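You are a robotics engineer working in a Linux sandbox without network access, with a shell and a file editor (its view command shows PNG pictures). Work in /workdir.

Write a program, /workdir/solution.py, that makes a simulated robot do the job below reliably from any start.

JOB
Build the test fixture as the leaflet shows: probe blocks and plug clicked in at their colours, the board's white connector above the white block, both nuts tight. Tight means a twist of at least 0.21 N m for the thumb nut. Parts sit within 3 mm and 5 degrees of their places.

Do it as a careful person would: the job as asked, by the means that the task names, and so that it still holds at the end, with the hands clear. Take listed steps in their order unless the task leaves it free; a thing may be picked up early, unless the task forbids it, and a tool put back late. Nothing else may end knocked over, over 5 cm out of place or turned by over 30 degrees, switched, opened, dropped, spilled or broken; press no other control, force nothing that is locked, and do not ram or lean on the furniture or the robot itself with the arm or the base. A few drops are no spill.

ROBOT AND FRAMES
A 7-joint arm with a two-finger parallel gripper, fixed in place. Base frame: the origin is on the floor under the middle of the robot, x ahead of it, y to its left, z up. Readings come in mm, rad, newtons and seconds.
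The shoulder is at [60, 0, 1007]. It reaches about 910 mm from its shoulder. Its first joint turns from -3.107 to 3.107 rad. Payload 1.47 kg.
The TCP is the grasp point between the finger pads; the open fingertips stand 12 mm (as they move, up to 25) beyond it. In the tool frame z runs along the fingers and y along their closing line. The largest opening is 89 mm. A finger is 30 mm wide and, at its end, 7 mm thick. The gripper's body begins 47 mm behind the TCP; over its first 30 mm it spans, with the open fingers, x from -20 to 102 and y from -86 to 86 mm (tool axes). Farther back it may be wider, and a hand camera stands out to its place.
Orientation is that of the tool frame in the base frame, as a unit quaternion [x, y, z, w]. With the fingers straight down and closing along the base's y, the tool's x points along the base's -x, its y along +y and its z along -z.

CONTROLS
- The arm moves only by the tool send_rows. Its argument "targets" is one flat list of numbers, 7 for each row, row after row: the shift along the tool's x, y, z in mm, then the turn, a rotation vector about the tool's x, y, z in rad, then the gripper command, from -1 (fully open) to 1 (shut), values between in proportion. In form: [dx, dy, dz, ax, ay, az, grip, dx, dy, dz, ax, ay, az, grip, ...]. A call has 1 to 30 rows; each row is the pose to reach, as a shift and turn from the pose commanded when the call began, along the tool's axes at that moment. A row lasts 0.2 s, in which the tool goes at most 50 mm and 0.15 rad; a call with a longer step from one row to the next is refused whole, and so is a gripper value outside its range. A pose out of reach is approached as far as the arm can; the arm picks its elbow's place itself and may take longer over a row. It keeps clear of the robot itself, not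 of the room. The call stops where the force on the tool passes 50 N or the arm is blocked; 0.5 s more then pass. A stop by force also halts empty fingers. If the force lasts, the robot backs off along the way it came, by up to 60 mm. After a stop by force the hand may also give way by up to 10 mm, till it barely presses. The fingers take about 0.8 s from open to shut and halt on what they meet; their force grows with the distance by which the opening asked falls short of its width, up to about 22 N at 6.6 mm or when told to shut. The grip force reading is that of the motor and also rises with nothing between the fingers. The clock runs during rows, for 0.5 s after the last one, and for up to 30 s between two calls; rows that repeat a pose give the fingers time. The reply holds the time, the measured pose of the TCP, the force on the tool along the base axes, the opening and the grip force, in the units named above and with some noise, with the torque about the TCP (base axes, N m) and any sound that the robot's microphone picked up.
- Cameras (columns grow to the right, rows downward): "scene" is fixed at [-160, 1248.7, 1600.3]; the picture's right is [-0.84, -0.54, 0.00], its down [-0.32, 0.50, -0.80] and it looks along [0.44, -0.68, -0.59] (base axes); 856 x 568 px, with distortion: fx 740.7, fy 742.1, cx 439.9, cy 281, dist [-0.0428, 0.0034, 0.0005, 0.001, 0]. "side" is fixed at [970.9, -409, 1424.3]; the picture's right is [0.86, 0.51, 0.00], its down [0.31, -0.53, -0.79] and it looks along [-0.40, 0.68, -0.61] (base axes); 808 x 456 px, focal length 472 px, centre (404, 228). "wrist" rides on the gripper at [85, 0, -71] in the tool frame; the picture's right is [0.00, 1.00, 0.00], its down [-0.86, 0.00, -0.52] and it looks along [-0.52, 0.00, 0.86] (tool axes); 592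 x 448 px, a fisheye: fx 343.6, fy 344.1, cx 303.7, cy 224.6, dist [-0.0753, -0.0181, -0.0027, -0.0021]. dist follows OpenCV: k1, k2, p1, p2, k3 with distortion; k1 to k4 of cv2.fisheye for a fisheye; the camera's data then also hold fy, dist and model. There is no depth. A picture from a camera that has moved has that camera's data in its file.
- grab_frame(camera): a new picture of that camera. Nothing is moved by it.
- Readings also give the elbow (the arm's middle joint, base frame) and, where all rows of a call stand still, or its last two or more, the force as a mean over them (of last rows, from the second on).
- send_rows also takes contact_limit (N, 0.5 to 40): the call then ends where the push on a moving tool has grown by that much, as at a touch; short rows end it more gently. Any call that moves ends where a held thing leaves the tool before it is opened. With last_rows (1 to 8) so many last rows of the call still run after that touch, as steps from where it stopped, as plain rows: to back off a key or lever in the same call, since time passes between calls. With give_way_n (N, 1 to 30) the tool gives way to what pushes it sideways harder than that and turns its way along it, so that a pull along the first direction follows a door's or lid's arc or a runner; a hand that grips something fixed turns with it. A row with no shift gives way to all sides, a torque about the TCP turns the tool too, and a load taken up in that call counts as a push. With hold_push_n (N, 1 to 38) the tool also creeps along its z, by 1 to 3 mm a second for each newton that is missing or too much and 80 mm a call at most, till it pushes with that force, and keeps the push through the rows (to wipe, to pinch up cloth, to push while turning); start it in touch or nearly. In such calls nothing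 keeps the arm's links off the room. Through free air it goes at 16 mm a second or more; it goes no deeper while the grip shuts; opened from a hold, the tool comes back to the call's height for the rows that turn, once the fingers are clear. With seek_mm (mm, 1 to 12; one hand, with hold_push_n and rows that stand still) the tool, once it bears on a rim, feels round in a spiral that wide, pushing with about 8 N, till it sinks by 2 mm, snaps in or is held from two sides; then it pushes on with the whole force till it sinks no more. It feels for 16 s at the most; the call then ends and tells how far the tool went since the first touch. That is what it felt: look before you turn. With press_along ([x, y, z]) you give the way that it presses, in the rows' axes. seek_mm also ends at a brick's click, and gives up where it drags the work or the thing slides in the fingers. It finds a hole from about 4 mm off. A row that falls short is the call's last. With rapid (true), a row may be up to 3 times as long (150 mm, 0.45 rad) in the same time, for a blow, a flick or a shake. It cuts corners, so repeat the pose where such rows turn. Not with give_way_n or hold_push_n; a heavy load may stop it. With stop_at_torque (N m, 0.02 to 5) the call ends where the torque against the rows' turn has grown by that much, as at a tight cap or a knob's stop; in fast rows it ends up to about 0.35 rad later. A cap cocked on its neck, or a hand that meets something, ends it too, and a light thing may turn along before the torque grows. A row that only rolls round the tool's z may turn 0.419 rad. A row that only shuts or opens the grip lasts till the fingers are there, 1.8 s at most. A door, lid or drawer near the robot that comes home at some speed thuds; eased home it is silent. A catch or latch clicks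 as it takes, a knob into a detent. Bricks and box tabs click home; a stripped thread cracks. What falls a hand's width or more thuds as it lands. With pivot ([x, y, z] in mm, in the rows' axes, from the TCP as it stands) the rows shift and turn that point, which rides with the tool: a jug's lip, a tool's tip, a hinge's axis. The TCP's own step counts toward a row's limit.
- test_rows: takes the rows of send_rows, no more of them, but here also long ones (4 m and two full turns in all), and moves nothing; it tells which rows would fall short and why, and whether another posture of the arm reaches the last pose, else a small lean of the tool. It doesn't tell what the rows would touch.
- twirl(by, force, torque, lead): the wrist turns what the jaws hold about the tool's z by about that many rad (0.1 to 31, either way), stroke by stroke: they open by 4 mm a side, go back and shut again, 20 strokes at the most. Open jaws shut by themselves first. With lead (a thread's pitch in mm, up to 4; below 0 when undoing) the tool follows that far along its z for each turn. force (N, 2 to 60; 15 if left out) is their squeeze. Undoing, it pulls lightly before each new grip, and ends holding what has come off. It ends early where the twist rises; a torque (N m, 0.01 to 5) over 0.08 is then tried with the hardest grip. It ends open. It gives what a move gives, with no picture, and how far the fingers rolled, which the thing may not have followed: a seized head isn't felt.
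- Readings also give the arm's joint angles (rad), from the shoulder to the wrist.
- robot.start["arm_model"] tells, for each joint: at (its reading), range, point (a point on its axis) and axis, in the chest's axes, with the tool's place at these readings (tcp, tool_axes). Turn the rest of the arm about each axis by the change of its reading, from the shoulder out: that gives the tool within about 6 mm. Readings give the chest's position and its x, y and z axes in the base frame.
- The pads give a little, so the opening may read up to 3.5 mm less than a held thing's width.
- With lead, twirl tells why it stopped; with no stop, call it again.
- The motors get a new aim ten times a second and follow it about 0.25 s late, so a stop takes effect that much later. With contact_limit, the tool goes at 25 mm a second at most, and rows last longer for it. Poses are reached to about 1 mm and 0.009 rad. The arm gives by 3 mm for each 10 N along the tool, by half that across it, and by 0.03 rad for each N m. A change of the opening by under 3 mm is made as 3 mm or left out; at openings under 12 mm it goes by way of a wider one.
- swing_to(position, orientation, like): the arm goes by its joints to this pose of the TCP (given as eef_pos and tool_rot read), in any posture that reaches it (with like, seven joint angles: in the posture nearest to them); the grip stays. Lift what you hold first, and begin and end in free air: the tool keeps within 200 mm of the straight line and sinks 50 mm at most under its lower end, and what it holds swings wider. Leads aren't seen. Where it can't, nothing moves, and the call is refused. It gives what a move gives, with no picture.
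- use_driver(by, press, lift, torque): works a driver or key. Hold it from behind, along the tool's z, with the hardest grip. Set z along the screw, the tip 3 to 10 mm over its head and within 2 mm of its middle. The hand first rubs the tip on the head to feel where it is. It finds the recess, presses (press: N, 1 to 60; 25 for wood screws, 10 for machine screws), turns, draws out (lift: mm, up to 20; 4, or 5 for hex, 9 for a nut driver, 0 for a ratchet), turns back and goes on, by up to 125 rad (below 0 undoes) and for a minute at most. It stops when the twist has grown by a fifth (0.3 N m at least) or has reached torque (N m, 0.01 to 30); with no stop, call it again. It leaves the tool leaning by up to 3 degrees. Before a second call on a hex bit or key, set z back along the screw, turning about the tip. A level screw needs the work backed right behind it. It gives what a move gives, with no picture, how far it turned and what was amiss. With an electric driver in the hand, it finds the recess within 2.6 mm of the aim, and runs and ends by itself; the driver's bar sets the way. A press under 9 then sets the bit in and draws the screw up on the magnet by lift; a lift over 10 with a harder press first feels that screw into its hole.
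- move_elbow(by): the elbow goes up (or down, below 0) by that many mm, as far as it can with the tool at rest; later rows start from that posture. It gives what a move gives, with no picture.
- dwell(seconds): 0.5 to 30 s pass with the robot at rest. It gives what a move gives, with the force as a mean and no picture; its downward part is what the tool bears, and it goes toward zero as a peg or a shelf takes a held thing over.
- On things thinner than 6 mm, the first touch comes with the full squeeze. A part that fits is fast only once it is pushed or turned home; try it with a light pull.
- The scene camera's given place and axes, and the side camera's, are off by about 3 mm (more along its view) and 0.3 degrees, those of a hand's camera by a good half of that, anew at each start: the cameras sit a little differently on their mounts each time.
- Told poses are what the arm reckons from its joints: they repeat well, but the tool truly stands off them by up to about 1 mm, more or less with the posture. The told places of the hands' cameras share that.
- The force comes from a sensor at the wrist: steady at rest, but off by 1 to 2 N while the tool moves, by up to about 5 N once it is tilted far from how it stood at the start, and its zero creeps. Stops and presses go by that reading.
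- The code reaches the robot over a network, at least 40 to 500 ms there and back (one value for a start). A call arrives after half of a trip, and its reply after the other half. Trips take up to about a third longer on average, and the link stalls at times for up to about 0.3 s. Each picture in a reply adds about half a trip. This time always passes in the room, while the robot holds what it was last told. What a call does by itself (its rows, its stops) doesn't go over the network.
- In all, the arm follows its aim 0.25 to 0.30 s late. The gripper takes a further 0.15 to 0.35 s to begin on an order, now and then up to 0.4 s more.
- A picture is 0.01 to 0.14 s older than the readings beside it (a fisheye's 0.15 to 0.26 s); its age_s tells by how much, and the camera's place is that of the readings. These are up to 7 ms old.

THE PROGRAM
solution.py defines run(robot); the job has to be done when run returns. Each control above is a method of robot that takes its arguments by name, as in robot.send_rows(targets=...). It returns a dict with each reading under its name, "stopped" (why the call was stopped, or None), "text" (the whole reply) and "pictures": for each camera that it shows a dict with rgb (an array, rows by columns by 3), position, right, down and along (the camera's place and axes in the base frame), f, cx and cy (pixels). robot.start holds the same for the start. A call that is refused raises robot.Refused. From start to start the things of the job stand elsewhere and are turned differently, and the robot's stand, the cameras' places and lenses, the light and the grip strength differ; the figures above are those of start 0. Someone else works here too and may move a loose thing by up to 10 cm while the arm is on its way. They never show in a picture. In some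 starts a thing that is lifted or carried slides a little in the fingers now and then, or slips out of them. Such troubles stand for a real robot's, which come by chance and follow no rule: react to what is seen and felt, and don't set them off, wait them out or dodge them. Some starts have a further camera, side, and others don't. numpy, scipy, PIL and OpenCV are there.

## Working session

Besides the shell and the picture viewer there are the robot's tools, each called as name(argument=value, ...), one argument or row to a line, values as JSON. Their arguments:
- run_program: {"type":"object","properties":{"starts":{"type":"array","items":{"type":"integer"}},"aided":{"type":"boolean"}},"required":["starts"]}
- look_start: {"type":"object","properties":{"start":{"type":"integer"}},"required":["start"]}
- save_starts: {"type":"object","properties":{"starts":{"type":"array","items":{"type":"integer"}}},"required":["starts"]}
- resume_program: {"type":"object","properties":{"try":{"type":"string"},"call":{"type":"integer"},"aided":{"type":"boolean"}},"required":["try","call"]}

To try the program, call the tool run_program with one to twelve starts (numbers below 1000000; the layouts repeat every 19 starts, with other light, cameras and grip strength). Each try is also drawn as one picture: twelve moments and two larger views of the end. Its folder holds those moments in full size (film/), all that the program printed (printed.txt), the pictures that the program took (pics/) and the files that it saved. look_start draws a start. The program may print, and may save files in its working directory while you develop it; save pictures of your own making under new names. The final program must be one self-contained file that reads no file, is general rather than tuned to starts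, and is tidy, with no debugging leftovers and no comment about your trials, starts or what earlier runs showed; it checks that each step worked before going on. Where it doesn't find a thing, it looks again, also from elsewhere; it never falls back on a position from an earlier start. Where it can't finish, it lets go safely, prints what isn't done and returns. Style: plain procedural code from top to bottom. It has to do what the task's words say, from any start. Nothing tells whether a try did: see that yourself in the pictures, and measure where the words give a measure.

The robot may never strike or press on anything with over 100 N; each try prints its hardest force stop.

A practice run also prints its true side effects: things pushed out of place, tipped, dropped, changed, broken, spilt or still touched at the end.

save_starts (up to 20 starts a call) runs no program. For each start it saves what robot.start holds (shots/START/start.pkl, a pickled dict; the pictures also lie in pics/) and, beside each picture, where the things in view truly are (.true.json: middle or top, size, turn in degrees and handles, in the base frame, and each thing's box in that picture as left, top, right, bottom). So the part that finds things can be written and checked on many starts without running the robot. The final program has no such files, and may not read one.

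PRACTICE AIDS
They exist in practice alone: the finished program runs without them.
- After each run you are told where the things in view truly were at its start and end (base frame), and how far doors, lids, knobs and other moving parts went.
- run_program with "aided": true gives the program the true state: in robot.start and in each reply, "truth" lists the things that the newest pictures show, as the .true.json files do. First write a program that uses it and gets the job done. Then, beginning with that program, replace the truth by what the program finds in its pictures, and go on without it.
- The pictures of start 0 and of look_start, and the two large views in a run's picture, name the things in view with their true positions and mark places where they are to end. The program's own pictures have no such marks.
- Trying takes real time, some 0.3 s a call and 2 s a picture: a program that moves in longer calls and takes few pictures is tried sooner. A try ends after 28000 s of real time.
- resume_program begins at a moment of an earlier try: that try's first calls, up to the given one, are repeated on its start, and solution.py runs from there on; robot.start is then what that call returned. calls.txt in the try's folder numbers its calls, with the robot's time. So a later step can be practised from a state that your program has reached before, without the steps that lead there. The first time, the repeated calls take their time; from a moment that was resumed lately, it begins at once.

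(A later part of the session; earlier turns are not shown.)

View /workdir/runs/025_start129/film.png

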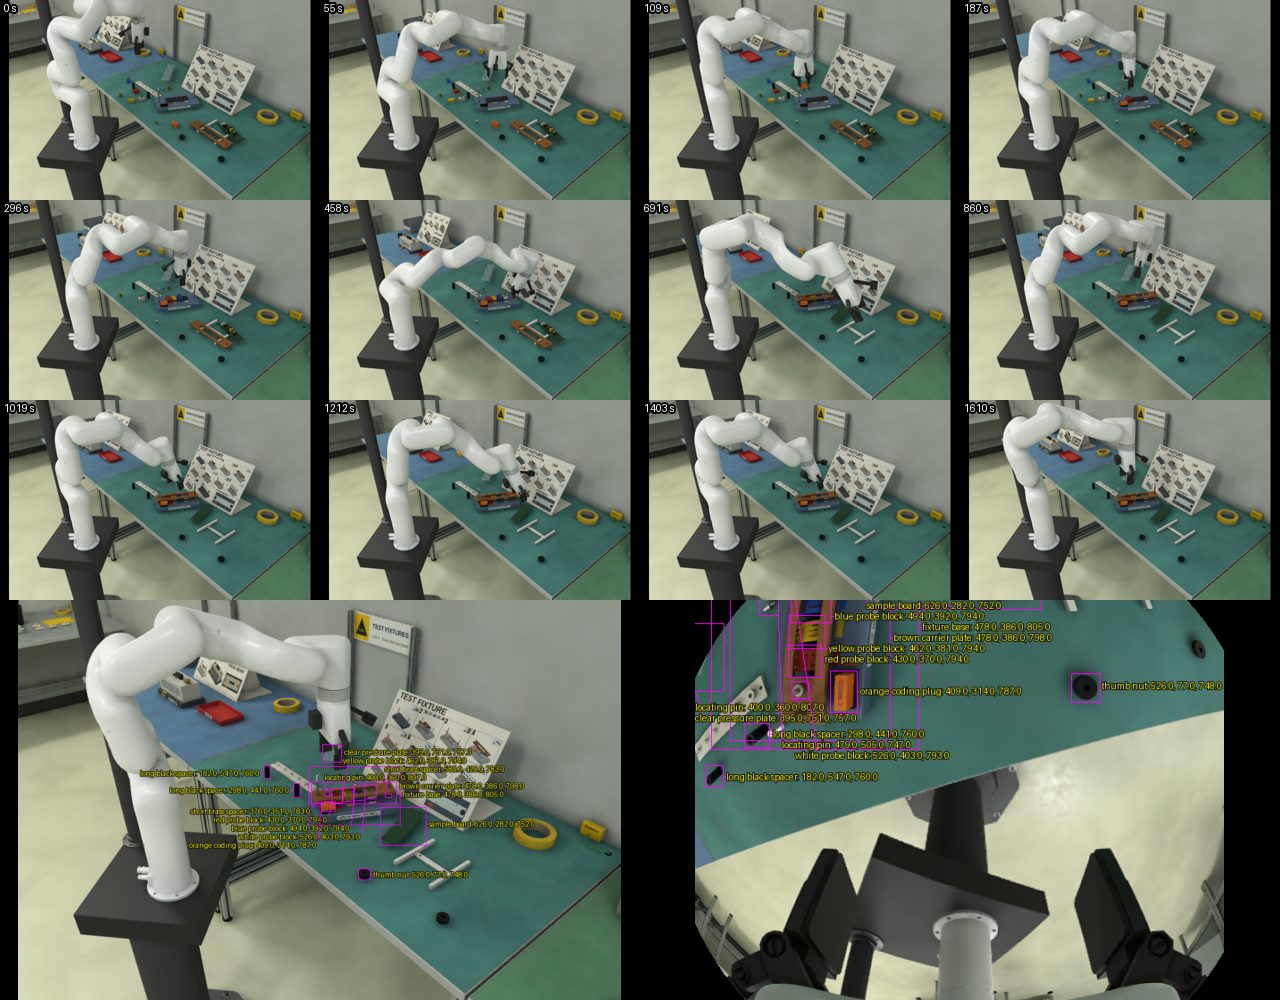

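```bash
cd /workdir; ls runs/025_start129/pics/*.png | wc -l; ls runs/025_start129/pics/*wrist.png | sed -n '60,110p' | xargs -n1 basename | cut -d_ -f1 | tr '\n' ' '; cat runs/025_start129/pics/$(ls runs/025_start129/pics | grep wrist.json | sed -n 70p) | head -c 500
```

```text
239
216 220 229 238 254 258 267 275 289 294 297 305 314 328 332 336 346 356 371 374 377 385 394 406 410 413 421 429 442 445 448 455 465 468 471 474 478 481 484 487 490 494 497 500 503 507 511 514 517 520 524 {"position": [172.2, 428.4, 1018.3], "right": [0.9905, -0.1371, 0.0013], "down": [-0.1347, -0.9713, 0.1959], "along": [-0.0257, -0.1942, -0.9807], "f": 343.6, "cx": 303.7, "cy": 224.6, "fy": 344.1, "dist": [-0.0753, -0.0181, -0.0027, -0.0021], "model": "fisheye", "age_s": 0.172}
```

```bash
cd /workdir; python - <<'E'
import cv2,numpy as np,glob
fs=sorted(glob.glob('runs/025_start129/pics/*wrist.png'),key=lambda f:int(f.split('/')[-1].split('_')[0]))
ids=[int(f.split('/')[-1].split('_')[0]) for f in fs]; print(ids[105:150])
calls={int(l.split()[0]):l.split()[1] for l in open('runs/025_start129/calls.txt') if l.split()[0].isdigit()}
sel=[k for k,i in enumerate(ids) if i in(406,410,413,421,429,442,445,448,455,465,468,471)]
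ims=[]
for k in sel:
    im=cv2.resize(cv2.imread(fs[k]),None,fx=.56,fy=.56,interpolation=cv2.INTER_AREA); cv2.putText(im,f'{ids[k]} {calls.get(ids[k])}s',(3,14),0,.5,(0,255,255)); ims.append(im)
cv2.imwrite('tmp/v.png',np.vstack([np.hstack(ims[i:i+4]) for i in (0,4,8)]))
E
```

```text
[647, 662, 665, 668, 671, 674, 677, 680, 683, 686, 690, 693, 696, 699, 702, 706, 709, 712, 715, 718, 722, 725, 733, 741, 744, 747, 750, 753, 756, 760, 763, 766, 769, 772, 776, 779, 782, 785, 788, 791, 794, 797, 800, 809, 817]
```

View /workdir/tmp/v.png

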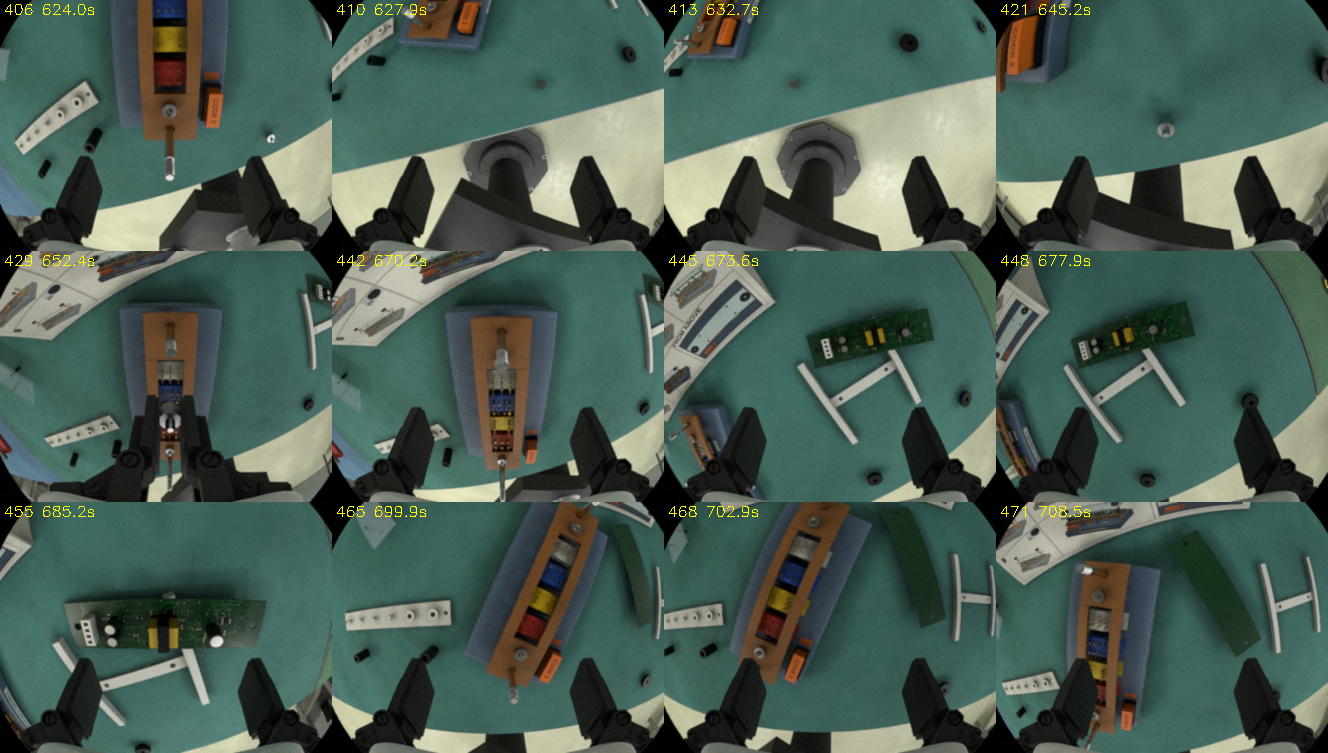

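```bash
cd /workdir; wc -l src/*.py; cat src/a_head.py src/b_const.py src/b_shapes.py
```

```text
   79 src/a_head.py
   38 src/b_const.py
  135 src/b_shapes.py
  175 src/c_arm.py
   94 src/d_see.py
  209 src/e_fit.py
  333 src/f_room.py
  123 src/g_grasp.py
  278 src/h_build.py
 1464 total
"""Builds the test fixture of the leaflet, part by part, guided by the wrist camera.

Lengths are mm, angles rad. A pose is a 4 x 4 matrix in the robot's base frame, unless it is
named as one in the tool's or the fixture's frame.
"""
from functools import lru_cache
from itertools import product
from types import SimpleNamespace

import cv2
import numpy as np
from scipy.spatial.transform import Rotation

S = SimpleNamespace()  # what is known of the robot and the room; filled by run()
UP = np.array([0, 0, 1.0])


class Trouble(Exception):
    """A step did not go as it should, and may be tried again."""


class Stuck(Exception):
    """The job can't be carried on."""


# ---------------------------------------------------------------- poses

def pose(place=(0, 0, 0), turn=(0, 0, 0)):
    out = np.eye(4)
    out[:3, :3] = cv2.Rodrigues(np.array(turn, float))[0]
    out[:3, 3] = place
    return out


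def inverse(a):
    out = np.eye(4)
    out[:3, :3] = a[:3, :3].T
    out[:3, 3] = -a[:3, :3].T @ a[:3, 3]
    return out


def carry(a, points):
    return np.asarray(points, float) @ a[:3, :3].T + a[:3, 3]


def turn_of(a):
    return Rotation.from_matrix(a[:3, :3]).as_rotvec()


def nudged(a, shift=(0, 0, 0), turn=(0, 0, 0)):
    """The pose a, shifted and turned about its own origin along the outer axes."""
    out = pose(turn=turn) @ a
    out[:3, 3] = a[:3, 3] + shift
    return out


def gap(a, b):
    """The shift and turn that lead from a to b, as nudged takes them."""
    return b[:3, 3] - a[:3, 3], turn_of(b @ inverse(a))


def raised(a, by):
    return nudged(a, (0, 0, by))


def yaw_of(a):
    return np.arctan2(a[1, 0], a[0, 0])


def norm(v):
    return np.linalg.norm(v, axis=-1)


def hand_down(place, yaw, lean=0.0):
    """A tool pose with the fingers down and the camera's side toward yaw.

    A positive lean swings the fingertips away from the camera's side, which lowers the camera."""
    return pose(place, yaw * UP) @ pose(turn=(np.pi, 0, 0)) @ pose(turn=(0, -lean, 0))

# ---------------------------------------------------------------- the robot and the bench

TABLE = 740.0
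FULL_OPENING = 89.0
JOINT_MARGIN = np.array([0.1, 0.1, 0.1, 0.03, 0.1, 0.1, 0.15])
ELBOW_STRAIGHT = 0.55
MOUNT = np.array([[0, -0.8557, -0.5175, 85], [1, 0, 0, 0], [0, -0.5175, 0.8557, -71], [0, 0, 0, 1]])
MOUNT_SPREAD = (2, 2, 2, 0.004, 0.004, 0.004)
IMAGE_CIRCLE = 300
WRIST_BACK, WRIST_REACH = 260, 730  # the wrist's place behind the TCP, and how far out it gets
CELL, MAP_CELLS = 2.0, 550
CLUTTER = 45  # no loose thing stands higher than this
HOLDER_HEIGHT = 12  # of the white rack and strip
HEADROOM = 18
LOOK_HEIGHT, SURVEY_HEIGHT = 280, 410
RELEASE = 10  # by how much the fingers open to let go

# A paint is a list of: hue (middle and spread, degrees), range of saturation, range of brightness.
MAT_REDNESS = 0.46  # how much redder than the mat a neutral grey is
ANY = (0, 999)
PAINTS = {
    "mat": [((180, 16), (0.3, 0.75), (-0.85, 0.45))],
    "clear": [((158, 24), (0.1, 0.3), (0.08, 9))],
    "slate": [((128, 22), (0.16, 0.44), (-1.0, 9))],
    "blue": [((125, 26), (0.45, 9), (-9, 9))],
    "red": [((-3, 17), (0.35, 9), (-9, 9))],
    "orange": [((-44, 22), (0.45, 9), (-9, 9))],
    "brown": [((-44, 19), (0.16, 0.75), (-9, 9))],
    "yellow": [((-83, 19), (0.45, 9), (-9, 9))],
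    "brass": [((-95, 42), (0.22, 1.5), (-9, 9))],
    "green": [((-145, 22), (0.22, 9), (-9, 0))],
    "white": [(ANY, (-1, 0.2), (-0.45, 9))],
    "bright": [(ANY, (-1, 0.15), (0.2, 9))],
    "grey": [(ANY, (-1, 0.26), (-0.6, 9))],
    "steel": [(ANY, (-1, 0.26), (-0.6, 0.25))],
    "black": [(ANY, (-1, 0.9), (-9, -0.85)), (ANY, (-1, 0.18), (-9, 0.1))],
}


# ---------------------------------------------------------------- shapes

def prism(ring, low, high, paints, hole):
    """A convex prism, or a hole of that form, with points along its edges."""
    ring = np.array(ring[::-1] if hole else ring, float)
    sides = np.roll(ring, -1, axis=0) - ring
    outward = np.c_[sides[:, 1], -sides[:, 0], np.zeros(len(ring))] / norm(sides)[:, None]
    rows = []
    for k, (corner, side) in enumerate(zip(ring, sides)):
        for begin, way, face, sharp in (((*corner, high), (*side, 0), UP, True),
                                        ((*corner, low), (*side, 0), -UP, True),
                                        ((*corner, low), UP * (high - low), outward[k - 1], len(ring) == 4)):
            length = norm(way)
            count = int(np.ceil(length / np.clip(length / 20, 2, 6))) if length > 0.5 else 0
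            for share in (np.arange(count) + 0.5) / max(count, 1):
                rows.append([*(begin + share * np.array(way)), *np.divide(way, length), *face, *outward[k], sharp])
    rows = np.array(rows)
    normals = np.vstack([outward, UP, -UP])
    return SimpleNamespace(ring=ring, low=low, high=high, paints=paints.split(), hole=hole, normals=normals,
                           offsets=np.r_[(outward[:, :2] * ring).sum(1), high, -low],
                           points=rows[:, :3], rows=rows)


def box(size, low, high, paints="", at=(0, 0), hole=False):
    corners = np.array([[1, -1], [1, 1], [-1, 1], [-1, -1]]) * np.divide(size, 2) + at
    return prism(corners, low, high, paints, hole)


def rod(diameter, low, high, paints="", at=(0, 0), hole=False):
    angles = np.linspace(0, 2 * np.pi, 24 if diameter > 10 else 12, endpoint=False)
    return prism(diameter / 2 * np.c_[np.cos(angles), np.sin(angles)] + at, low, high, paints, hole)


def shape_of(*solids):
    rows = np.vstack([solid.rows for solid in solids])
    return SimpleNamespace(solids=solids, points=rows[:, :3], ways=rows[:, 3:6],
                           faces=(rows[:, 6:9], rows[:, 9:12]), sharp=rows[:, 12] > 0,
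                           owner=np.repeat(range(len(solids)), [len(solid.rows) for solid in solids]))


def fingertip(width):
    """How far the fingertips stand beyond the TCP at this opening."""
    return np.sqrt(53 ** 2 - (width / 2 - 10) ** 2) - 27.8


def fingers(width):
    """The fingers at this opening, in the tool's frame."""
    tip = fingertip(width)
    return [box((30, thick), low, high, at=(0, side * (width + thick) / 2)) for side in (-1, 1)
            for thick, low, high in ((7, tip - 11, tip), (13.5, tip - 40, tip - 11), (34, -47, tip - 40))]


PALM = [box((41, 172), -77, -47)]
HAND_BODY = [box((82, 56), -95, -47, at=(61, 0)), box((84, 124), -140, -77), box((16, 56), -140, -80, at=(-49, 0)),
             box((114, 124), -300, -140)]


def holes(diameter, half_span, low, high, paints):
    return [rod(diameter, low, high, paints, (x, 0), hole=True) for x in (-half_span, half_span)]


SOCKETS = {"red": -51, "yellow": -17, "blue": 17, "white": 51}
BASE_HEIGHT, POST_SPAN, POST_TOP, PIN_SPAN, PLUG_AT = 32, 108, 98, 82, (-88, -46)
STANDING, ON_SIDE, ON_END = (0, 0, 0), (np.pi / 2, 0, 0), (0, np.pi / 2, 0)

# The fixture's frame has its origin in the middle of the base's top. A part's is its own middle.
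SHAPES = {
    "base": shape_of(box((249, 123.2), -32, -2, "slate"),
                     box((8.3, 16.3), -0.1, 0, "orange", (-58, -46)),
                     *[box((22.2, 8.2), -0.1, 0, colour, (x, -27)) for colour, x in SOCKETS.items()],
                     box((130.1, 39), 0, 8.3, "black"), box((43.3, 19.2), 0, 9.3, "black", PLUG_AT),
                     *[rod(8, 0, POST_TOP - 1, at=(x, 0)) for x in (-POST_SPAN, POST_SPAN)]),
    "plug": shape_of(box((38.2, 14.3), -13, 12.5, "orange")),
    **{f"{colour} block": shape_of(box((24.3, 34.3), -19, -1.5, colour)) for colour in SOCKETS},
    "brass spacer": shape_of(rod(17.8, -11, 11, "brass"), rod(9.3, 10.9, 11, hole=True)),
    "carrier": shape_of(box((243.7, 55.8), -4, 4, "brown"), box((137.8, 30.2), -4, 4, "brown", hole=True),
                        *holes(6.4, PIN_SPAN, -4, 4, "brown"), *holes(9.1, POST_SPAN, -4, 4, "brown")),
    "pin": shape_of(rod(13.7, 4.9, 5, "grey steel"), rod(13.7, -5, 4.9), rod(6, -12.5, 12.5)),
    "board": shape_of(box((183.5, 49.3), -12, -10.4, "green"), *holes(6.8, PIN_SPAN, -12, -10.4, "green"),
                      box((22.2, 18.4), -10.4, 9.5, "yellow"), box((8.5, 23.7), -10.4, 12),
                      box((9.6, 27), -10.4, -0.4, "bright", (66, 0))),
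    "black spacer": shape_of(rod(17.6, -20, 20, "black"), rod(9.7, 19.9, 20, hole=True)),
    "clear plate": shape_of(box((244.2, 55.9), 9, 17, "clear"),
                            *[rod(6.1, -17, 17, at=(x, y)) for x in (-58, 58) for y in (-19, 19)]),
    "nut": shape_of(rod(29.1, -1.4, 8, "black"), rod(8, 7.9, 8, hole=True), rod(16, -8, -1.4)),
}
LYING_PIN = shape_of(rod(12, -5, 5, "grey steel"), rod(5.5, -12.2, 12.2, "grey steel"))  # the part of it that shines
BLOCKS = tuple(f"{colour} block" for colour in SOCKETS)
ROUND = ("brass spacer", "pin", "black spacer", "nut")
PLATES = ("carrier", "board", "clear plate")
CLICKS = ("plug", *BLOCKS)
# How a part may lie other than upright: when it is laid out, and after a fall.
LIES = {"brass spacer": (ON_END,), "black spacer": (ON_END,)}
TUMBLES = {**LIES, **dict.fromkeys(("plug", *BLOCKS), (ON_SIDE, ON_END)), "pin": (ON_END,),
           "nut": (ON_END, (0, np.pi / 4, 0), (0, -np.pi / 4, 0)),
           **dict.fromkeys(PLATES, ((0, 0.35, 0), (0, -0.35, 0), (0.7, 0, 0), (-0.7, 0, 0)))}
EXTRAS = {**dict.fromkeys(BLOCKS, (box((18, 26), -1.5, 19),)), "board": (box((100, 26), -10.4, 10),)}
# What tells which way up a part's body is: points (x, y and z values) and their paint.
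TELLTALES = {**dict.fromkeys(BLOCKS, (range(-8, 9), range(-12, 13), range(3, 18, 2), "brass")),
             "nut": (range(-5, 6), range(-5, 6), (-7.5, -6, -4.5), "black")}
SURE = {"carrier": 0.55, "board": 0.55, "plug": 0.58, "white block": 0.76, "nut": 0.75, "pin": 0.7,
        "black spacer": 0.72, "clear plate": 0.72}

# Faces to grip: turn of the closing line from the part's y, width, half length, lower and upper edge, cost.
GRIPS = {
    "plug": ((np.pi / 2, 38, 7, -13, 13, 0), (0, 14, 19, -13, 13, 0.5)),
    **dict.fromkeys(BLOCKS, ((0, 34, 12, -19, -1.5, 0), (np.pi / 2, 24, 17, -19, -1.5, 1))),
    "brass spacer": ((0, 18, 0, -11, 11, 0),),
    "carrier": ((0, 56, 120, -4, 4, 0),),
    "pin": ((0, 14, 0, -5, 5, 0),),
    "board": ((0, 50, 90, -12, -10.4, 0), (np.pi, 50, 90, -12, -10.4, 0),
              (np.pi / 2, 22, 9, -6, 9.5, 0.5), (-np.pi / 2, 22, 9, -6, 9.5, 0.5)),
    "black spacer": ((0, 18, 0, -20, 20, 0),),
    "clear plate": ((0, 56, 120, 9, 17, 0),),
    "nut": ((0, 30, 0, -1.4, 8, 0),),
}


# The leaflet's steps: a part and its place in the fixture's frame.
STEPS = [
    ("plug", (*PLUG_AT, 15)),
    *[(f"{colour} block", (x, 0, 21)) for colour, x in SOCKETS.items()],
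    *[("brass spacer", (x, 0, 11)) for x in (-POST_SPAN, POST_SPAN)],
    ("carrier", (0, 0, 26)),
    *[("pin", (x, 0, 35)) for x in (-PIN_SPAN, PIN_SPAN)],
    ("board", (0, 0, 52)),
    *[("black spacer", (x, 0, 50)) for x in (-POST_SPAN, POST_SPAN)],
    ("clear plate", (0, 0, 61)),
    *[("nut", (x, 0, 86)) for x in (-POST_SPAN, POST_SPAN)],
]
# How far above its place a part first meets the fixture.
ENTRY = {**dict.fromkeys(CLICKS, 10), "brass spacer": 98, "carrier": 76, "pin": 7.5, "board": 7.5,
         "black spacer": 68, "clear plate": 28, "nut": 13}
THREAD, NUT_PITCH, NUT_TORQUE = 7, 1.25, 0.3  # a nut slides on till it is THREAD above its place
```

```bash
cd /workdir; cat src/c_arm.py src/d_see.py src/e_fit.py
```

```text
# ---------------------------------------------------------------- the arm

def chain(joints):
    """The tool's pose and the Jacobian (shifts in units of 300 mm) at these joint angles."""
    arm = S.arm
    moved = np.eye(4)
    points, axes = [], []
    for point, axis, angle in zip(arm.points, arm.axes, joints - arm.at):
        points.append(carry(moved, point))
        axes.append(moved[:3, :3] @ axis)
        link = pose(turn=axis * angle)
        link[:3, 3] = point - link[:3, :3] @ point
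        moved = moved @ link
    tool = moved @ arm.tool
    return tool, np.vstack([np.cross(axes, tool[:3, 3] - points).T / 300, np.transpose(axes)])


def bearing(place):
    return np.arctan2(place[1] - S.shoulder[1], place[0] - S.shoulder[0])


def distance_out(place):
    return norm(place[:2] - S.shoulder[:2])


def around(angle, out, height):
    return np.r_[S.shoulder[:2] + out * np.array([np.cos(angle), np.sin(angle)]), height]


def polar(tool):
    """A tool pose as bearing, distance out, height, tilt (two values) and spin."""
    heading = bearing(tool[:3, 3])
    local = pose(turn=-heading * UP) @ tool
    tilt = np.cross(-UP, local[:3, 2])
    tilt *= np.arccos(np.clip(-local[2, 2], -1, 1)) / max(norm(tilt), 1e-9)
    return np.r_[heading, distance_out(tool[:3, 3]), tool[2, 3], tilt[:2], yaw_of(pose(turn=-tilt) @ local)]


def from_polar(heading, out, height, tilt_x, tilt_y, spin):
    return pose(around(heading, out, height), heading * UP) @ pose(turn=(tilt_x, tilt_y, 0)) @ hand_down(0, spin)


def posture(goal):
    """Joint angles with the elbow up that reach goal well within their ranges, or None."""
    low, high = S.arm.range[:, 0] + JOINT_MARGIN, S.arm.range[:, 1] - JOINT_MARGIN
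    low[3] = ELBOW_STRAIGHT
    heading, *_, spin = polar(goal)
    joints = np.clip([heading, 0.5, 0, 1.6, 0, 1.0, -spin], low, high)
    free = np.array([1, 1, 0, 1, 1, 1, 1.0])
    for _ in range(25):
        tool, jacobian = chain(joints)
        shift, turn = gap(tool, goal)
        error = np.r_[shift / 300, turn]
        if norm(error) < 2e-3:
            return joints if abs(joints[6]) <= high[6] + 0.01 else None
        jacobian = jacobian * free
        step = jacobian.T @ np.linalg.solve(jacobian @ jacobian.T + 1e-4 * np.eye(6), error)
        joints = joints + step * min(1, 0.5 / np.abs(step).max())
        if norm(error) < 0.2 and abs(joints[6]) > high[6]:
            free[2], free[6] = 1, 0  # the last joint is at its end: swing the elbow instead
        joints = np.where([1] * 6 + [1 - free[6]], np.clip(joints, low, high), joints)
    return None


def note(reply):
    """Keeps a reply's readings. Returns why the call stopped, or None."""
    S.tool = pose(reply["eef_pos"], Rotation.from_quat(reply["tool_rot"]).as_rotvec())
    S.width = reply["width"]
    S.joints = np.array(reply["joint angles"], float)
    S.heard += str(reply.get("heard", ""))
    return reply.get("stopped")


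def send(aims, **options):
    """Runs one row for each pose. Returns why the call stopped, or None."""
    back = inverse(S.aim)
    targets = [float(v) for aim in aims for v in (*(back @ aim)[:3, 3], *turn_of(back @ aim), S.grip)]
    stopped = note(S.robot.send_rows(targets=targets, **options))
    begin, way = S.aim, aims[-1][:3, 3] - S.aim[:3, 3]
    S.aim = aims[-1]
    if stopped and "row's line" in stopped and norm(way) > 0.1:
        share = way @ (S.tool[:3, 3] - begin[:3, 3]) / (way @ way)
        S.aim = nudged(begin, share * way, share * gap(begin, S.aim)[1])
    elif stopped or "hold_push_n" in options:
        S.aim = S.tool
    shift, turn = gap(S.aim, S.tool)
    if norm(shift) > 10 or norm(turn) > 0.05:
        S.aim = S.tool
        stopped = stopped or "fell short"
    if S.held and ("left the tool" in (stopped or "") or S.width < S.held.width - 4):
        name, S.held = S.held.name, None
        S.leads[name].insert(0, np.r_[S.tool[:2, 3], TABLE])
        raise Trouble(f"the {name} slipped out of the fingers")
    return stopped


def follow(aims, **options):
    for first in range(0, len(aims), 30):
        stopped = send(aims[first:first + 30], **options)
        if stopped:
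            return stopped
    return None


def line_to(goal, step):
    shift, turn = gap(S.aim, goal)
    count = int(max(1, np.ceil(norm(shift) / step), np.ceil(norm(turn) / 0.13)))
    return [nudged(S.aim, shift * k / count, turn * k / count) for k in range(1, count + 1)]


def move(goal, step=35.0):
    """Goes straight to goal through free air."""
    stopped = follow(line_to(goal, step))
    if stopped == "fell short":
        stopped = follow(line_to(goal, step))
    if stopped:
        raise Trouble(f"the arm stopped: {stopped}")


def ease(goal):
    """Goes straight to goal close by things, and stops at a touch."""
    stopped = follow(line_to(goal, 10), contact_limit=12)
    if stopped and norm(gap(S.tool, goal)[0]) > 3:
        raise Trouble(f"the hand was held up: {stopped}")


def feel(goal, limit, step=2.5):
    """Goes slowly toward goal till it touches with that force. Returns the height still to go."""
    follow(line_to(goal, step), contact_limit=limit)
    return S.tool[2, 3] - goal[2, 3]


def press(force, rows=5, **options):
    """Pushes straight down with that force."""
    down = [float(v) for v in -UP @ S.aim[:3, :3]]
    return send([S.aim] * rows, hold_push_n=force, press_along=down, **options)


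def settle(goal, within=0.4):
    """Brings the measured pose close to goal, in free air."""
    for _ in range(4):
        shift, turn = gap(S.tool, goal)
        if norm(shift) < within and norm(turn) < 0.012 * within:
            break
        follow(line_to(nudged(S.aim, 0.8 * shift, 0.6 * turn), 20))
    S.aim = goal if norm(gap(S.tool, goal)[0]) < 3 else S.tool


def set_opening(width, wait=True):
    S.grip = float(np.clip(1 - 2 * width / FULL_OPENING, -1, 1))
    if wait:
        send([S.aim])


def raise_elbow():
    """Brings the elbow back up, where the arm reaches farthest."""
    if abs(S.joints[2]) > 0.35 and abs(S.joints[6]) < 2.7:
        try:
            note(S.robot.move_elbow(by=250))
        except S.robot.Refused:
            pass


def wake(robot):
    start, model = robot.start, robot.start["arm_model"]
    chest = np.array(start["chest position"], float)
    tool = pose(chest + model["tcp"], Rotation.from_matrix(np.transpose(model["tool_axes"])).as_rotvec())
    axes = np.array(model["axis"], float)
    S.arm = SimpleNamespace(at=np.array(model["at"]), range=np.array(model["range"]), tool=tool,
                            points=chest + model["point"], axes=axes / norm(axes)[:, None])
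    S.robot, S.shoulder, S.heard, S.held = robot, S.arm.points[0], "", None
    note(start)
    S.aim, S.grip = S.tool, -1.0


# ---------------------------------------------------------------- pictures

def tints(image):
    """Brightness, redness and blueness, as logarithms."""
    red, green, blue = np.moveaxis(np.log(image + 6.0), -1, 0)
    return np.stack([(red + green + blue) / 3, red - green, blue - green], -1)


def teal(tint):
    return (tint[..., 0] > 3.5) & (tint[..., 1] < -0.3) & (tint[..., 2] > -0.2) & (tint[..., 2] < 0.08)


def view_of(picture):
    """A picture with its camera's data. Colours are taken relative to the mat's."""
    told = np.eye(4)
    axes = np.transpose([picture["right"], picture["down"], picture["along"]])
    told[:3, :3], told[:3, 3] = Rotation.from_matrix(axes).as_matrix(), picture["position"]
    image = cv2.GaussianBlur(picture["rgb"].astype(np.float32), (0, 0), 0.6)
    tint = tints(image)
    if teal(tint).mean() > 0.03:
        S.mat_tint = np.median(tint[teal(tint)], axis=0)
    bright, red, blue = np.moveaxis(tint - np.float32(S.mat_tint + [0, MAT_REDNESS, 0]), -1, 0)
    colour = np.float16([np.degrees(np.arctan2(blue, red)), np.hypot(blue, red), bright])
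    view = SimpleNamespace(image=image, told=told, on_hand=picture.get("model") == "fisheye",
                           focal=np.array([picture["f"], picture.get("fy", picture["f"])]),
                           centre=np.array([picture["cx"], picture["cy"]]),
                           dist=np.array(picture.get("dist", np.zeros(5)), float),
                           colour=colour, paints={}, frame=np.zeros(image.shape[:2], np.float32))
    view.frame[3:-3, 3:-3] = 1
    view.open = view.frame
    if view.on_hand:
        told[:3, 3] += S.tool[:3, 3] - tool_of(view)[:3, 3]
        rows, columns = np.indices(view.frame.shape)
        view.frame *= np.hypot(columns - view.centre[0], rows - view.centre[1]) < IMAGE_CIRCLE
        view.hand = fingers(S.width) + PALM
        view.open = view.frame * (1 - covered(view, view.hand, tool_of(view), 4))
    return view


def eye(view):
    return view.told @ S.mount_error if view.on_hand else view.told


def tool_of(view):
    """Where the tool stood, as the wrist camera's data have it."""
    return view.told @ inverse(MOUNT)


def project(view, points):
    x, y, z = np.moveaxis(carry(inverse(eye(view)), points), -1, 0)
    k = view.dist
    if view.on_hand:
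        r = np.hypot(x, y) + 1e-9
        t = np.arctan2(r, z)
        t2 = np.minimum(t * t, 1.5)
        scale = t * (1 + t2 * (k[0] + t2 * (k[1] + t2 * (k[2] + t2 * k[3])))) / r
    else:
        z = np.maximum(z, 1.0)
        r2 = np.minimum((x * x + y * y) / (z * z), 1.5)
        scale = (1 + r2 * (k[0] + r2 * k[1])) / z
    return np.stack([x * scale, y * scale], -1) * view.focal + view.centre


def sample(image, pixels):
    """The image's values at an array of pixels, 0 outside it."""
    at = np.asarray(pixels, np.float32)
    flat = at.reshape(-1, at.shape[-2], 2)
    return cv2.remap(image, flat, None, cv2.INTER_LINEAR).reshape(at.shape[:-1] + image.shape[2:])


def covered(view, solids, at, margin):
    """The pixels that these solids take up."""
    mask = np.zeros(view.frame.shape, np.uint8)
    for solid in solids:
        pixels = project(view, carry(at, solid.points))
        cv2.fillConvexPoly(mask, cv2.convexHull(np.int32(np.round(pixels))), 1)
    return cv2.dilate(mask, np.ones((2 * margin + 1, 2 * margin + 1), np.uint8))


def paint_of(view, name):
    """How well each pixel matches the paint of this name, from 0 to 1."""
    if name not in view.paints:
        hue, depth, bright = np.float32(view.colour)
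        match = np.zeros_like(hue)
        for (middle, spread), depths, brights in PAINTS[name]:
            inside = np.minimum.reduce([
                (spread - np.abs((hue - middle + 180) % 360 - 180)) / 10,
                (depth - depths[0]) / 0.08, (depths[1] - depth) / 0.08,
                (bright - brights[0]) / 0.2, (brights[1] - bright) / 0.2])
            match = np.maximum(match, np.clip(inside + 0.5, 0, 1))
        view.paints[name] = np.uint8(255 * match)
    return view.paints[name] * np.float32(1 / 255)


# ---------------------------------------------------------------- fitting shapes to pictures

def hidden(points, eye_place, solid):
    """Which points the solid hides from an eye; all in the solid's frame."""
    depth = solid.offsets - 0.2 - points @ solid.normals.T
    rate = (eye_place - points) @ solid.normals.T + 1e-9
    enters = np.where(rate < 0, depth / rate, 0).max(1)
    leaves = np.where(rate > 0, depth / rate, 1).min(1)
    return np.maximum(enters, 0) < leaves


def edges_in(view, shape, at, reach, others):
    """Looks for the shape's visible edges within reach pixels of where the pose puts them.

    Gives the edge points, the pixels by which a shift of each moves its edge outward, the
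    pixels by which the picture's edge lies farther out, a weight and whether the paint agrees."""
    eye_place = eye(view)[:3, 3]
    local_eye = carry(inverse(at), eye_place)
    facing = [((local_eye - shape.points) * face).sum(1) > 0 for face in shape.faces]
    painted = np.array([bool(solid.paints) for solid in shape.solids])[shape.owner]
    rim = (facing[0] != facing[1]) & painted
    keep = rim | (reach < 3.5) & (facing[0] | facing[1]) & (shape.sharp | (facing[0] != facing[1]))
    places = carry(at, shape.points)
    keep &= sample(view.frame, project(view, places)[None])[0] > 0.9
    blockers = [(solid, at, k) for k, solid in enumerate(shape.solids)]
    blockers += [(solid, where, -1) for other, where in others for solid in other.solids]
    blockers += [(solid, tool_of(view), -1) for solid in view.hand] if view.on_hand else []
    for solid, where, k in blockers:
        through = k == 0 and np.array([other.hole for other in shape.solids])[shape.owner]
        test = np.flatnonzero(keep & (shape.owner != k) & ~np.asarray(through))
        if not solid.hole and solid.paints != ["clear"] and solid.high - solid.low > 0.5:
            back = inverse(where)
            keep[test] = ~hidden(carry(back, places[test]), carry(back, eye_place), solid)
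    places, rim, owner = places[keep], rim[keep], shape.owner[keep]
    if not len(places):
        return places, places, *np.zeros((3, 0))

    pixels = project(view, places)
    slopes = (project(view, places[:, None] + 0.1 * np.eye(3)) - pixels[:, None]) / 0.1
    along = np.einsum("nk,nkp->np", shape.ways[keep] @ at[:3, :3].T, slopes)
    out = np.einsum("nk,nkp->np", sum(shape.faces)[keep] @ at[:3, :3].T, slopes)
    stretch = norm(along) / norm(slopes[:, :, 0])
    along /= norm(along)[:, None] + 1e-9
    across = along[:, ::-1] * [1, -1]
    across *= np.where((across * out).sum(1) < 0, -1, 1)[:, None]
    steps = np.arange(-reach - 2.5, reach + 2.6, 0.5)
    lines = pixels[:, None] + steps[:, None] * across[:, None]
    colour = sum(sample(view.image, lines + side * along[:, None]) for side in (-1, 0, 1)) / 3
    contrast = norm(colour[:, 6:-4] - colour[:, 4:-6])
    change = np.zeros_like(contrast)
    for k, solid in enumerate(shape.solids):
        own = rim & (owner == k)
        for name in solid.paints if own.any() else ():
            paint = sample(paint_of(view, name), lines[own])
            inside = np.maximum(paint[:, :-10], paint[:, 2:-8])
            change[own] = np.maximum(change[own], inside - np.minimum(paint[:, 8:-2], paint[:, 10:]))
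    steps = steps[5:-5]
    peak = (contrast[:, 1:-1] >= contrast[:, :-2]) & (contrast[:, 1:-1] > contrast[:, 2:])
    merit = np.sqrt(contrast) * (0.1 + change) * np.exp(-0.5 * (steps / reach) ** 2)
    best = (merit[:, 1:-1] * peak).argmax(1) + 1
    before, top, after = (contrast[np.arange(len(best)), best + k] for k in (-1, 0, 1))
    offset = steps[best] + 0.25 * np.clip((before - after) / (before - 2 * top + after - 1e-6), -1, 1)
    change = change[np.arange(len(best)), best] * peak.any(1)
    weight = np.clip(top / 6 - 0.4, 0, 1) * peak.any(1) * np.minimum(stretch, 1)
    weight *= np.maximum(change, 0.4 if reach < 3.5 else 0.05)
    agrees = np.where(rim, np.clip(2 * change, 0, 1) * np.exp(-0.5 * (offset / 1.1) ** 2), np.nan)
    return places, np.einsum("np,nkp->nk", across, slopes), offset, weight, agrees


def fit(shape, start, views, spread, reaches=(12, 8, 5, 3, 2, 2), others=(), axes=np.eye(4), mount=False):
    """Moves a shape from start onto its edges in the views. Gives the pose and a score from 0 to 1.

    spread is how far it is expected to shift along and turn about the axes. With mount, the
    wrist camera's seat on the hand is fitted too."""
    at, turned = start, axes[:3, :3]
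    spread = np.r_[spread, MOUNT_SPREAD if mount else np.full(6, 1e-9)]
    for reach in reaches:
        rows, agrees = [], []
        for view in views:
            places, slopes, offset, weight, agree = edges_in(view, shape, at, reach, others)
            lens = eye(view)
            rows.append(np.c_[slopes @ turned, np.cross(places - at[:3, 3], slopes) @ turned,
                              -slopes @ lens[:3, :3], -np.cross(places - lens[:3, 3], slopes) @ lens[:3, :3],
                              offset, weight])
            agrees += list(agree[~np.isnan(agree)])
        rows = np.vstack(rows)
        jacobian, offset, weight = rows[:, :12] * spread, rows[:, 12], rows[:, 13]
        shift, turn = gap(start, at)
        moved = np.r_[shift @ turned, turn @ turned, S.mount_error[:3, 3], turn_of(S.mount_error)] / spread
        moved[6:] *= mount
        step, tolerance = np.zeros(12), 0.25 * reach
        for _ in range(4):
            trust = weight / (1 + ((offset - jacobian @ step) / tolerance) ** 2) / (2 * tolerance) ** 2
            step = np.linalg.solve(jacobian.T * trust @ jacobian + np.eye(12), jacobian.T @ (trust * offset) - moved)
        step *= spread
        at = nudged(at, turned @ step[:3], turned @ step[3:6])
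        if mount:
            S.mount_error = S.mount_error @ pose(step[6:9], step[9:])
    return at, np.sum(agrees) / max(len(agrees), 20)


def flat_grid(middle, half, step):
    ticks = np.arange(-half, half + step / 2, step)
    return np.stack(np.meshgrid(np.float32(middle[0] + ticks), np.float32(middle[1] + ticks), copy=False), -1)


def from_above(views, paint, grid, height):
    """A map of where the paint shows at this height, mostly from the steepest views."""
    total, weights = np.zeros((2, *grid.shape[:2]), np.float32)
    for view in views:
        lens = eye(view)[:3, 3]
        rows, columns = (np.flatnonzero(np.abs(ticks - at) < 1.1 * (lens[2] - height))
                         for ticks, at in ((grid[:, 0, 1], lens[1]), (grid[0, :, 0], lens[0])))
        if len(rows) and len(columns):
            window = np.ix_(rows, columns)
            places = np.dstack([grid[window], np.full(grid[window].shape[:2], height)])
            pixels = project(view, places)
            weight = sample(view.open, pixels) * ((lens[2] - height) / norm(places - lens)) ** 12
            total[window] += weight * sample(paint_of(view, paint), pixels)
            weights[window] += weight
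    return total / (weights + 1e-3)


def stencil(outline, step):
    """A filter that answers to paint inside an outline and none just outside."""
    size = int(np.abs(outline).max() / step) + 6
    inside = np.zeros((2 * size + 1, 2 * size + 1), np.uint8)
    cv2.fillConvexPoly(inside, cv2.convexHull(np.int32(16 * (outline / step + size))), 1, shift=4)
    border = (cv2.distanceTransform(1 - inside, cv2.DIST_L2, 3) < 5) - inside
    return np.float32(inside / inside.sum() - border / border.sum())


def looks(name, at):
    """The shape that a part shows at this pose."""
    return LYING_PIN if name == "pin" and abs(at[2, 2]) < 0.7 else SHAPES[name]


def guesses(name, views, middle, half, floor, rests):
    """Poses on a floor at which a part's paint shows in about its outline, each with a merit."""
    step = 4.0 if name in PLATES or name == "base" else 2.0
    grid, found = flat_grid(middle, half, step), []
    for rest in rests:
        lying = pose(turn=rest)
        shape = looks(name, lying)
        lying[2, 3] = floor - carry(lying, shape.points)[:, 2].min()
        outline = carry(lying, (shape.solids[0] if abs(lying[2, 2]) > 0.5 else shape).points)
        count = 1 if name in ROUND and rest == STANDING else 12 if np.ptp(outline[:, 0]) < 100 else 30
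        for paint in shape.solids[0].paints:
            plan = from_above(views, paint, grid, np.percentile(outline[:, 2], 70))
            best, yaws = np.zeros((2, *plan.shape), np.float32)
            for yaw in np.arange(count) * np.pi / count:
                answer = cv2.filter2D(plan, -1, stencil(carry(pose(turn=yaw * UP), outline)[:, :2], step))
                yaws[answer > best] = yaw
                best = np.maximum(best, answer)
            for row, column in np.argwhere((best > 0.2) & (best == cv2.dilate(best, np.ones((11, 11))))):
                found.append((best[row, column], pose((*grid[row, column], 0), yaws[row, column] * UP) @ lying))
    return found


def best_views(views, place, count):
    """The views that show a place from nearest."""
    showing = [view for view in views if sample(view.open, project(view, [[place]]))[0, 0] > 0.5]
    return sorted(showing, key=lambda view: norm(eye(view)[:3, 3] - place))[:count]


def find(name, views, guessed, loose=False, others=()):
    """Where a part may be, as (pose, score), the likeliest first. A loose one need not lie level."""
    found = []
    spread, reaches = (20, 20, 4, 0.004, 0.004, 0.3), (8, 5, 3, 2, 2)
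    if loose or name in PLATES:
        spread = (20, 20, 12, 0.15, 0.15, 0.3)
    if loose or name in PLATES or name == "base":
        reaches = (20, 14, 10, 6, 4, 3, 2, 2)
    for _, guess in sorted(guessed, key=lambda guess: -guess[0])[:24 if loose else 10]:
        showing = best_views(views, guess[:3, 3], 3)
        for half_turn in (0, np.pi) if name in ("base", "board") else (0,):
            if showing:
                start = guess @ pose(turn=half_turn * UP)
                found.append(fit(looks(name, start), start, showing, spread, reaches, others))
    found.sort(key=lambda hit: -hit[1])
    return [hit for k, hit in enumerate(found)
            if all(norm(gap(hit[0], other[0])[0][:2]) > 16 for other in found[:k])]


def right_way_up(name, part, views):
    """Of a part's pose and the one with its body turned over, the one that suits the views and the room."""
    if name not in TELLTALES:
        return part @ pose(turn=(np.pi, 0, 0)) if part[2, 2] < 0 else part
    *ranges, paint = TELLTALES[name]
    body, points = SHAPES[name].solids[0], np.array(list(product(*ranges)), float)

    def merit(at):
        shown = [sample(paint_of(view, paint) * (1 - covered(view, [body], at, 1)),
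                        project(view, carry(at, points))[None]).mean() for view in views]
        return np.mean(shown) - np.mean(heights_over(S.solid, carry(at, points)) < -3) + 0.05 * at[2, 2]
    return max(part, part @ pose((0, 0, body.low + body.high), (np.pi, 0, 0)), key=merit)


def refit(name, part, views):
    """A loose part's pose, fitted to more views. One that about rests on the table is put right on it."""
    nearest_up = part[:3, np.abs(part[2, :3]).argmax()]
    tilt = np.cross(nearest_up * np.sign(nearest_up[2]), UP)
    level = nudged(part, turn=tilt) if norm(tilt) < 0.12 and name not in PLATES else part
    foot = carry(level, SHAPES[name].points)[:, 2].min() - TABLE
    start, play = (raised(level, -foot), 0.2) if foot < 4 else (part, 2)
    upright = name not in PLATES and np.abs(start[2, :3]).max() > 0.9999
    turn = 0.002 if upright else 0.02
    return fit(looks(name, start), start, views, (3, 3, play, turn, turn, 0.05), (4, 3, 2, 2), fixture())[0]
```

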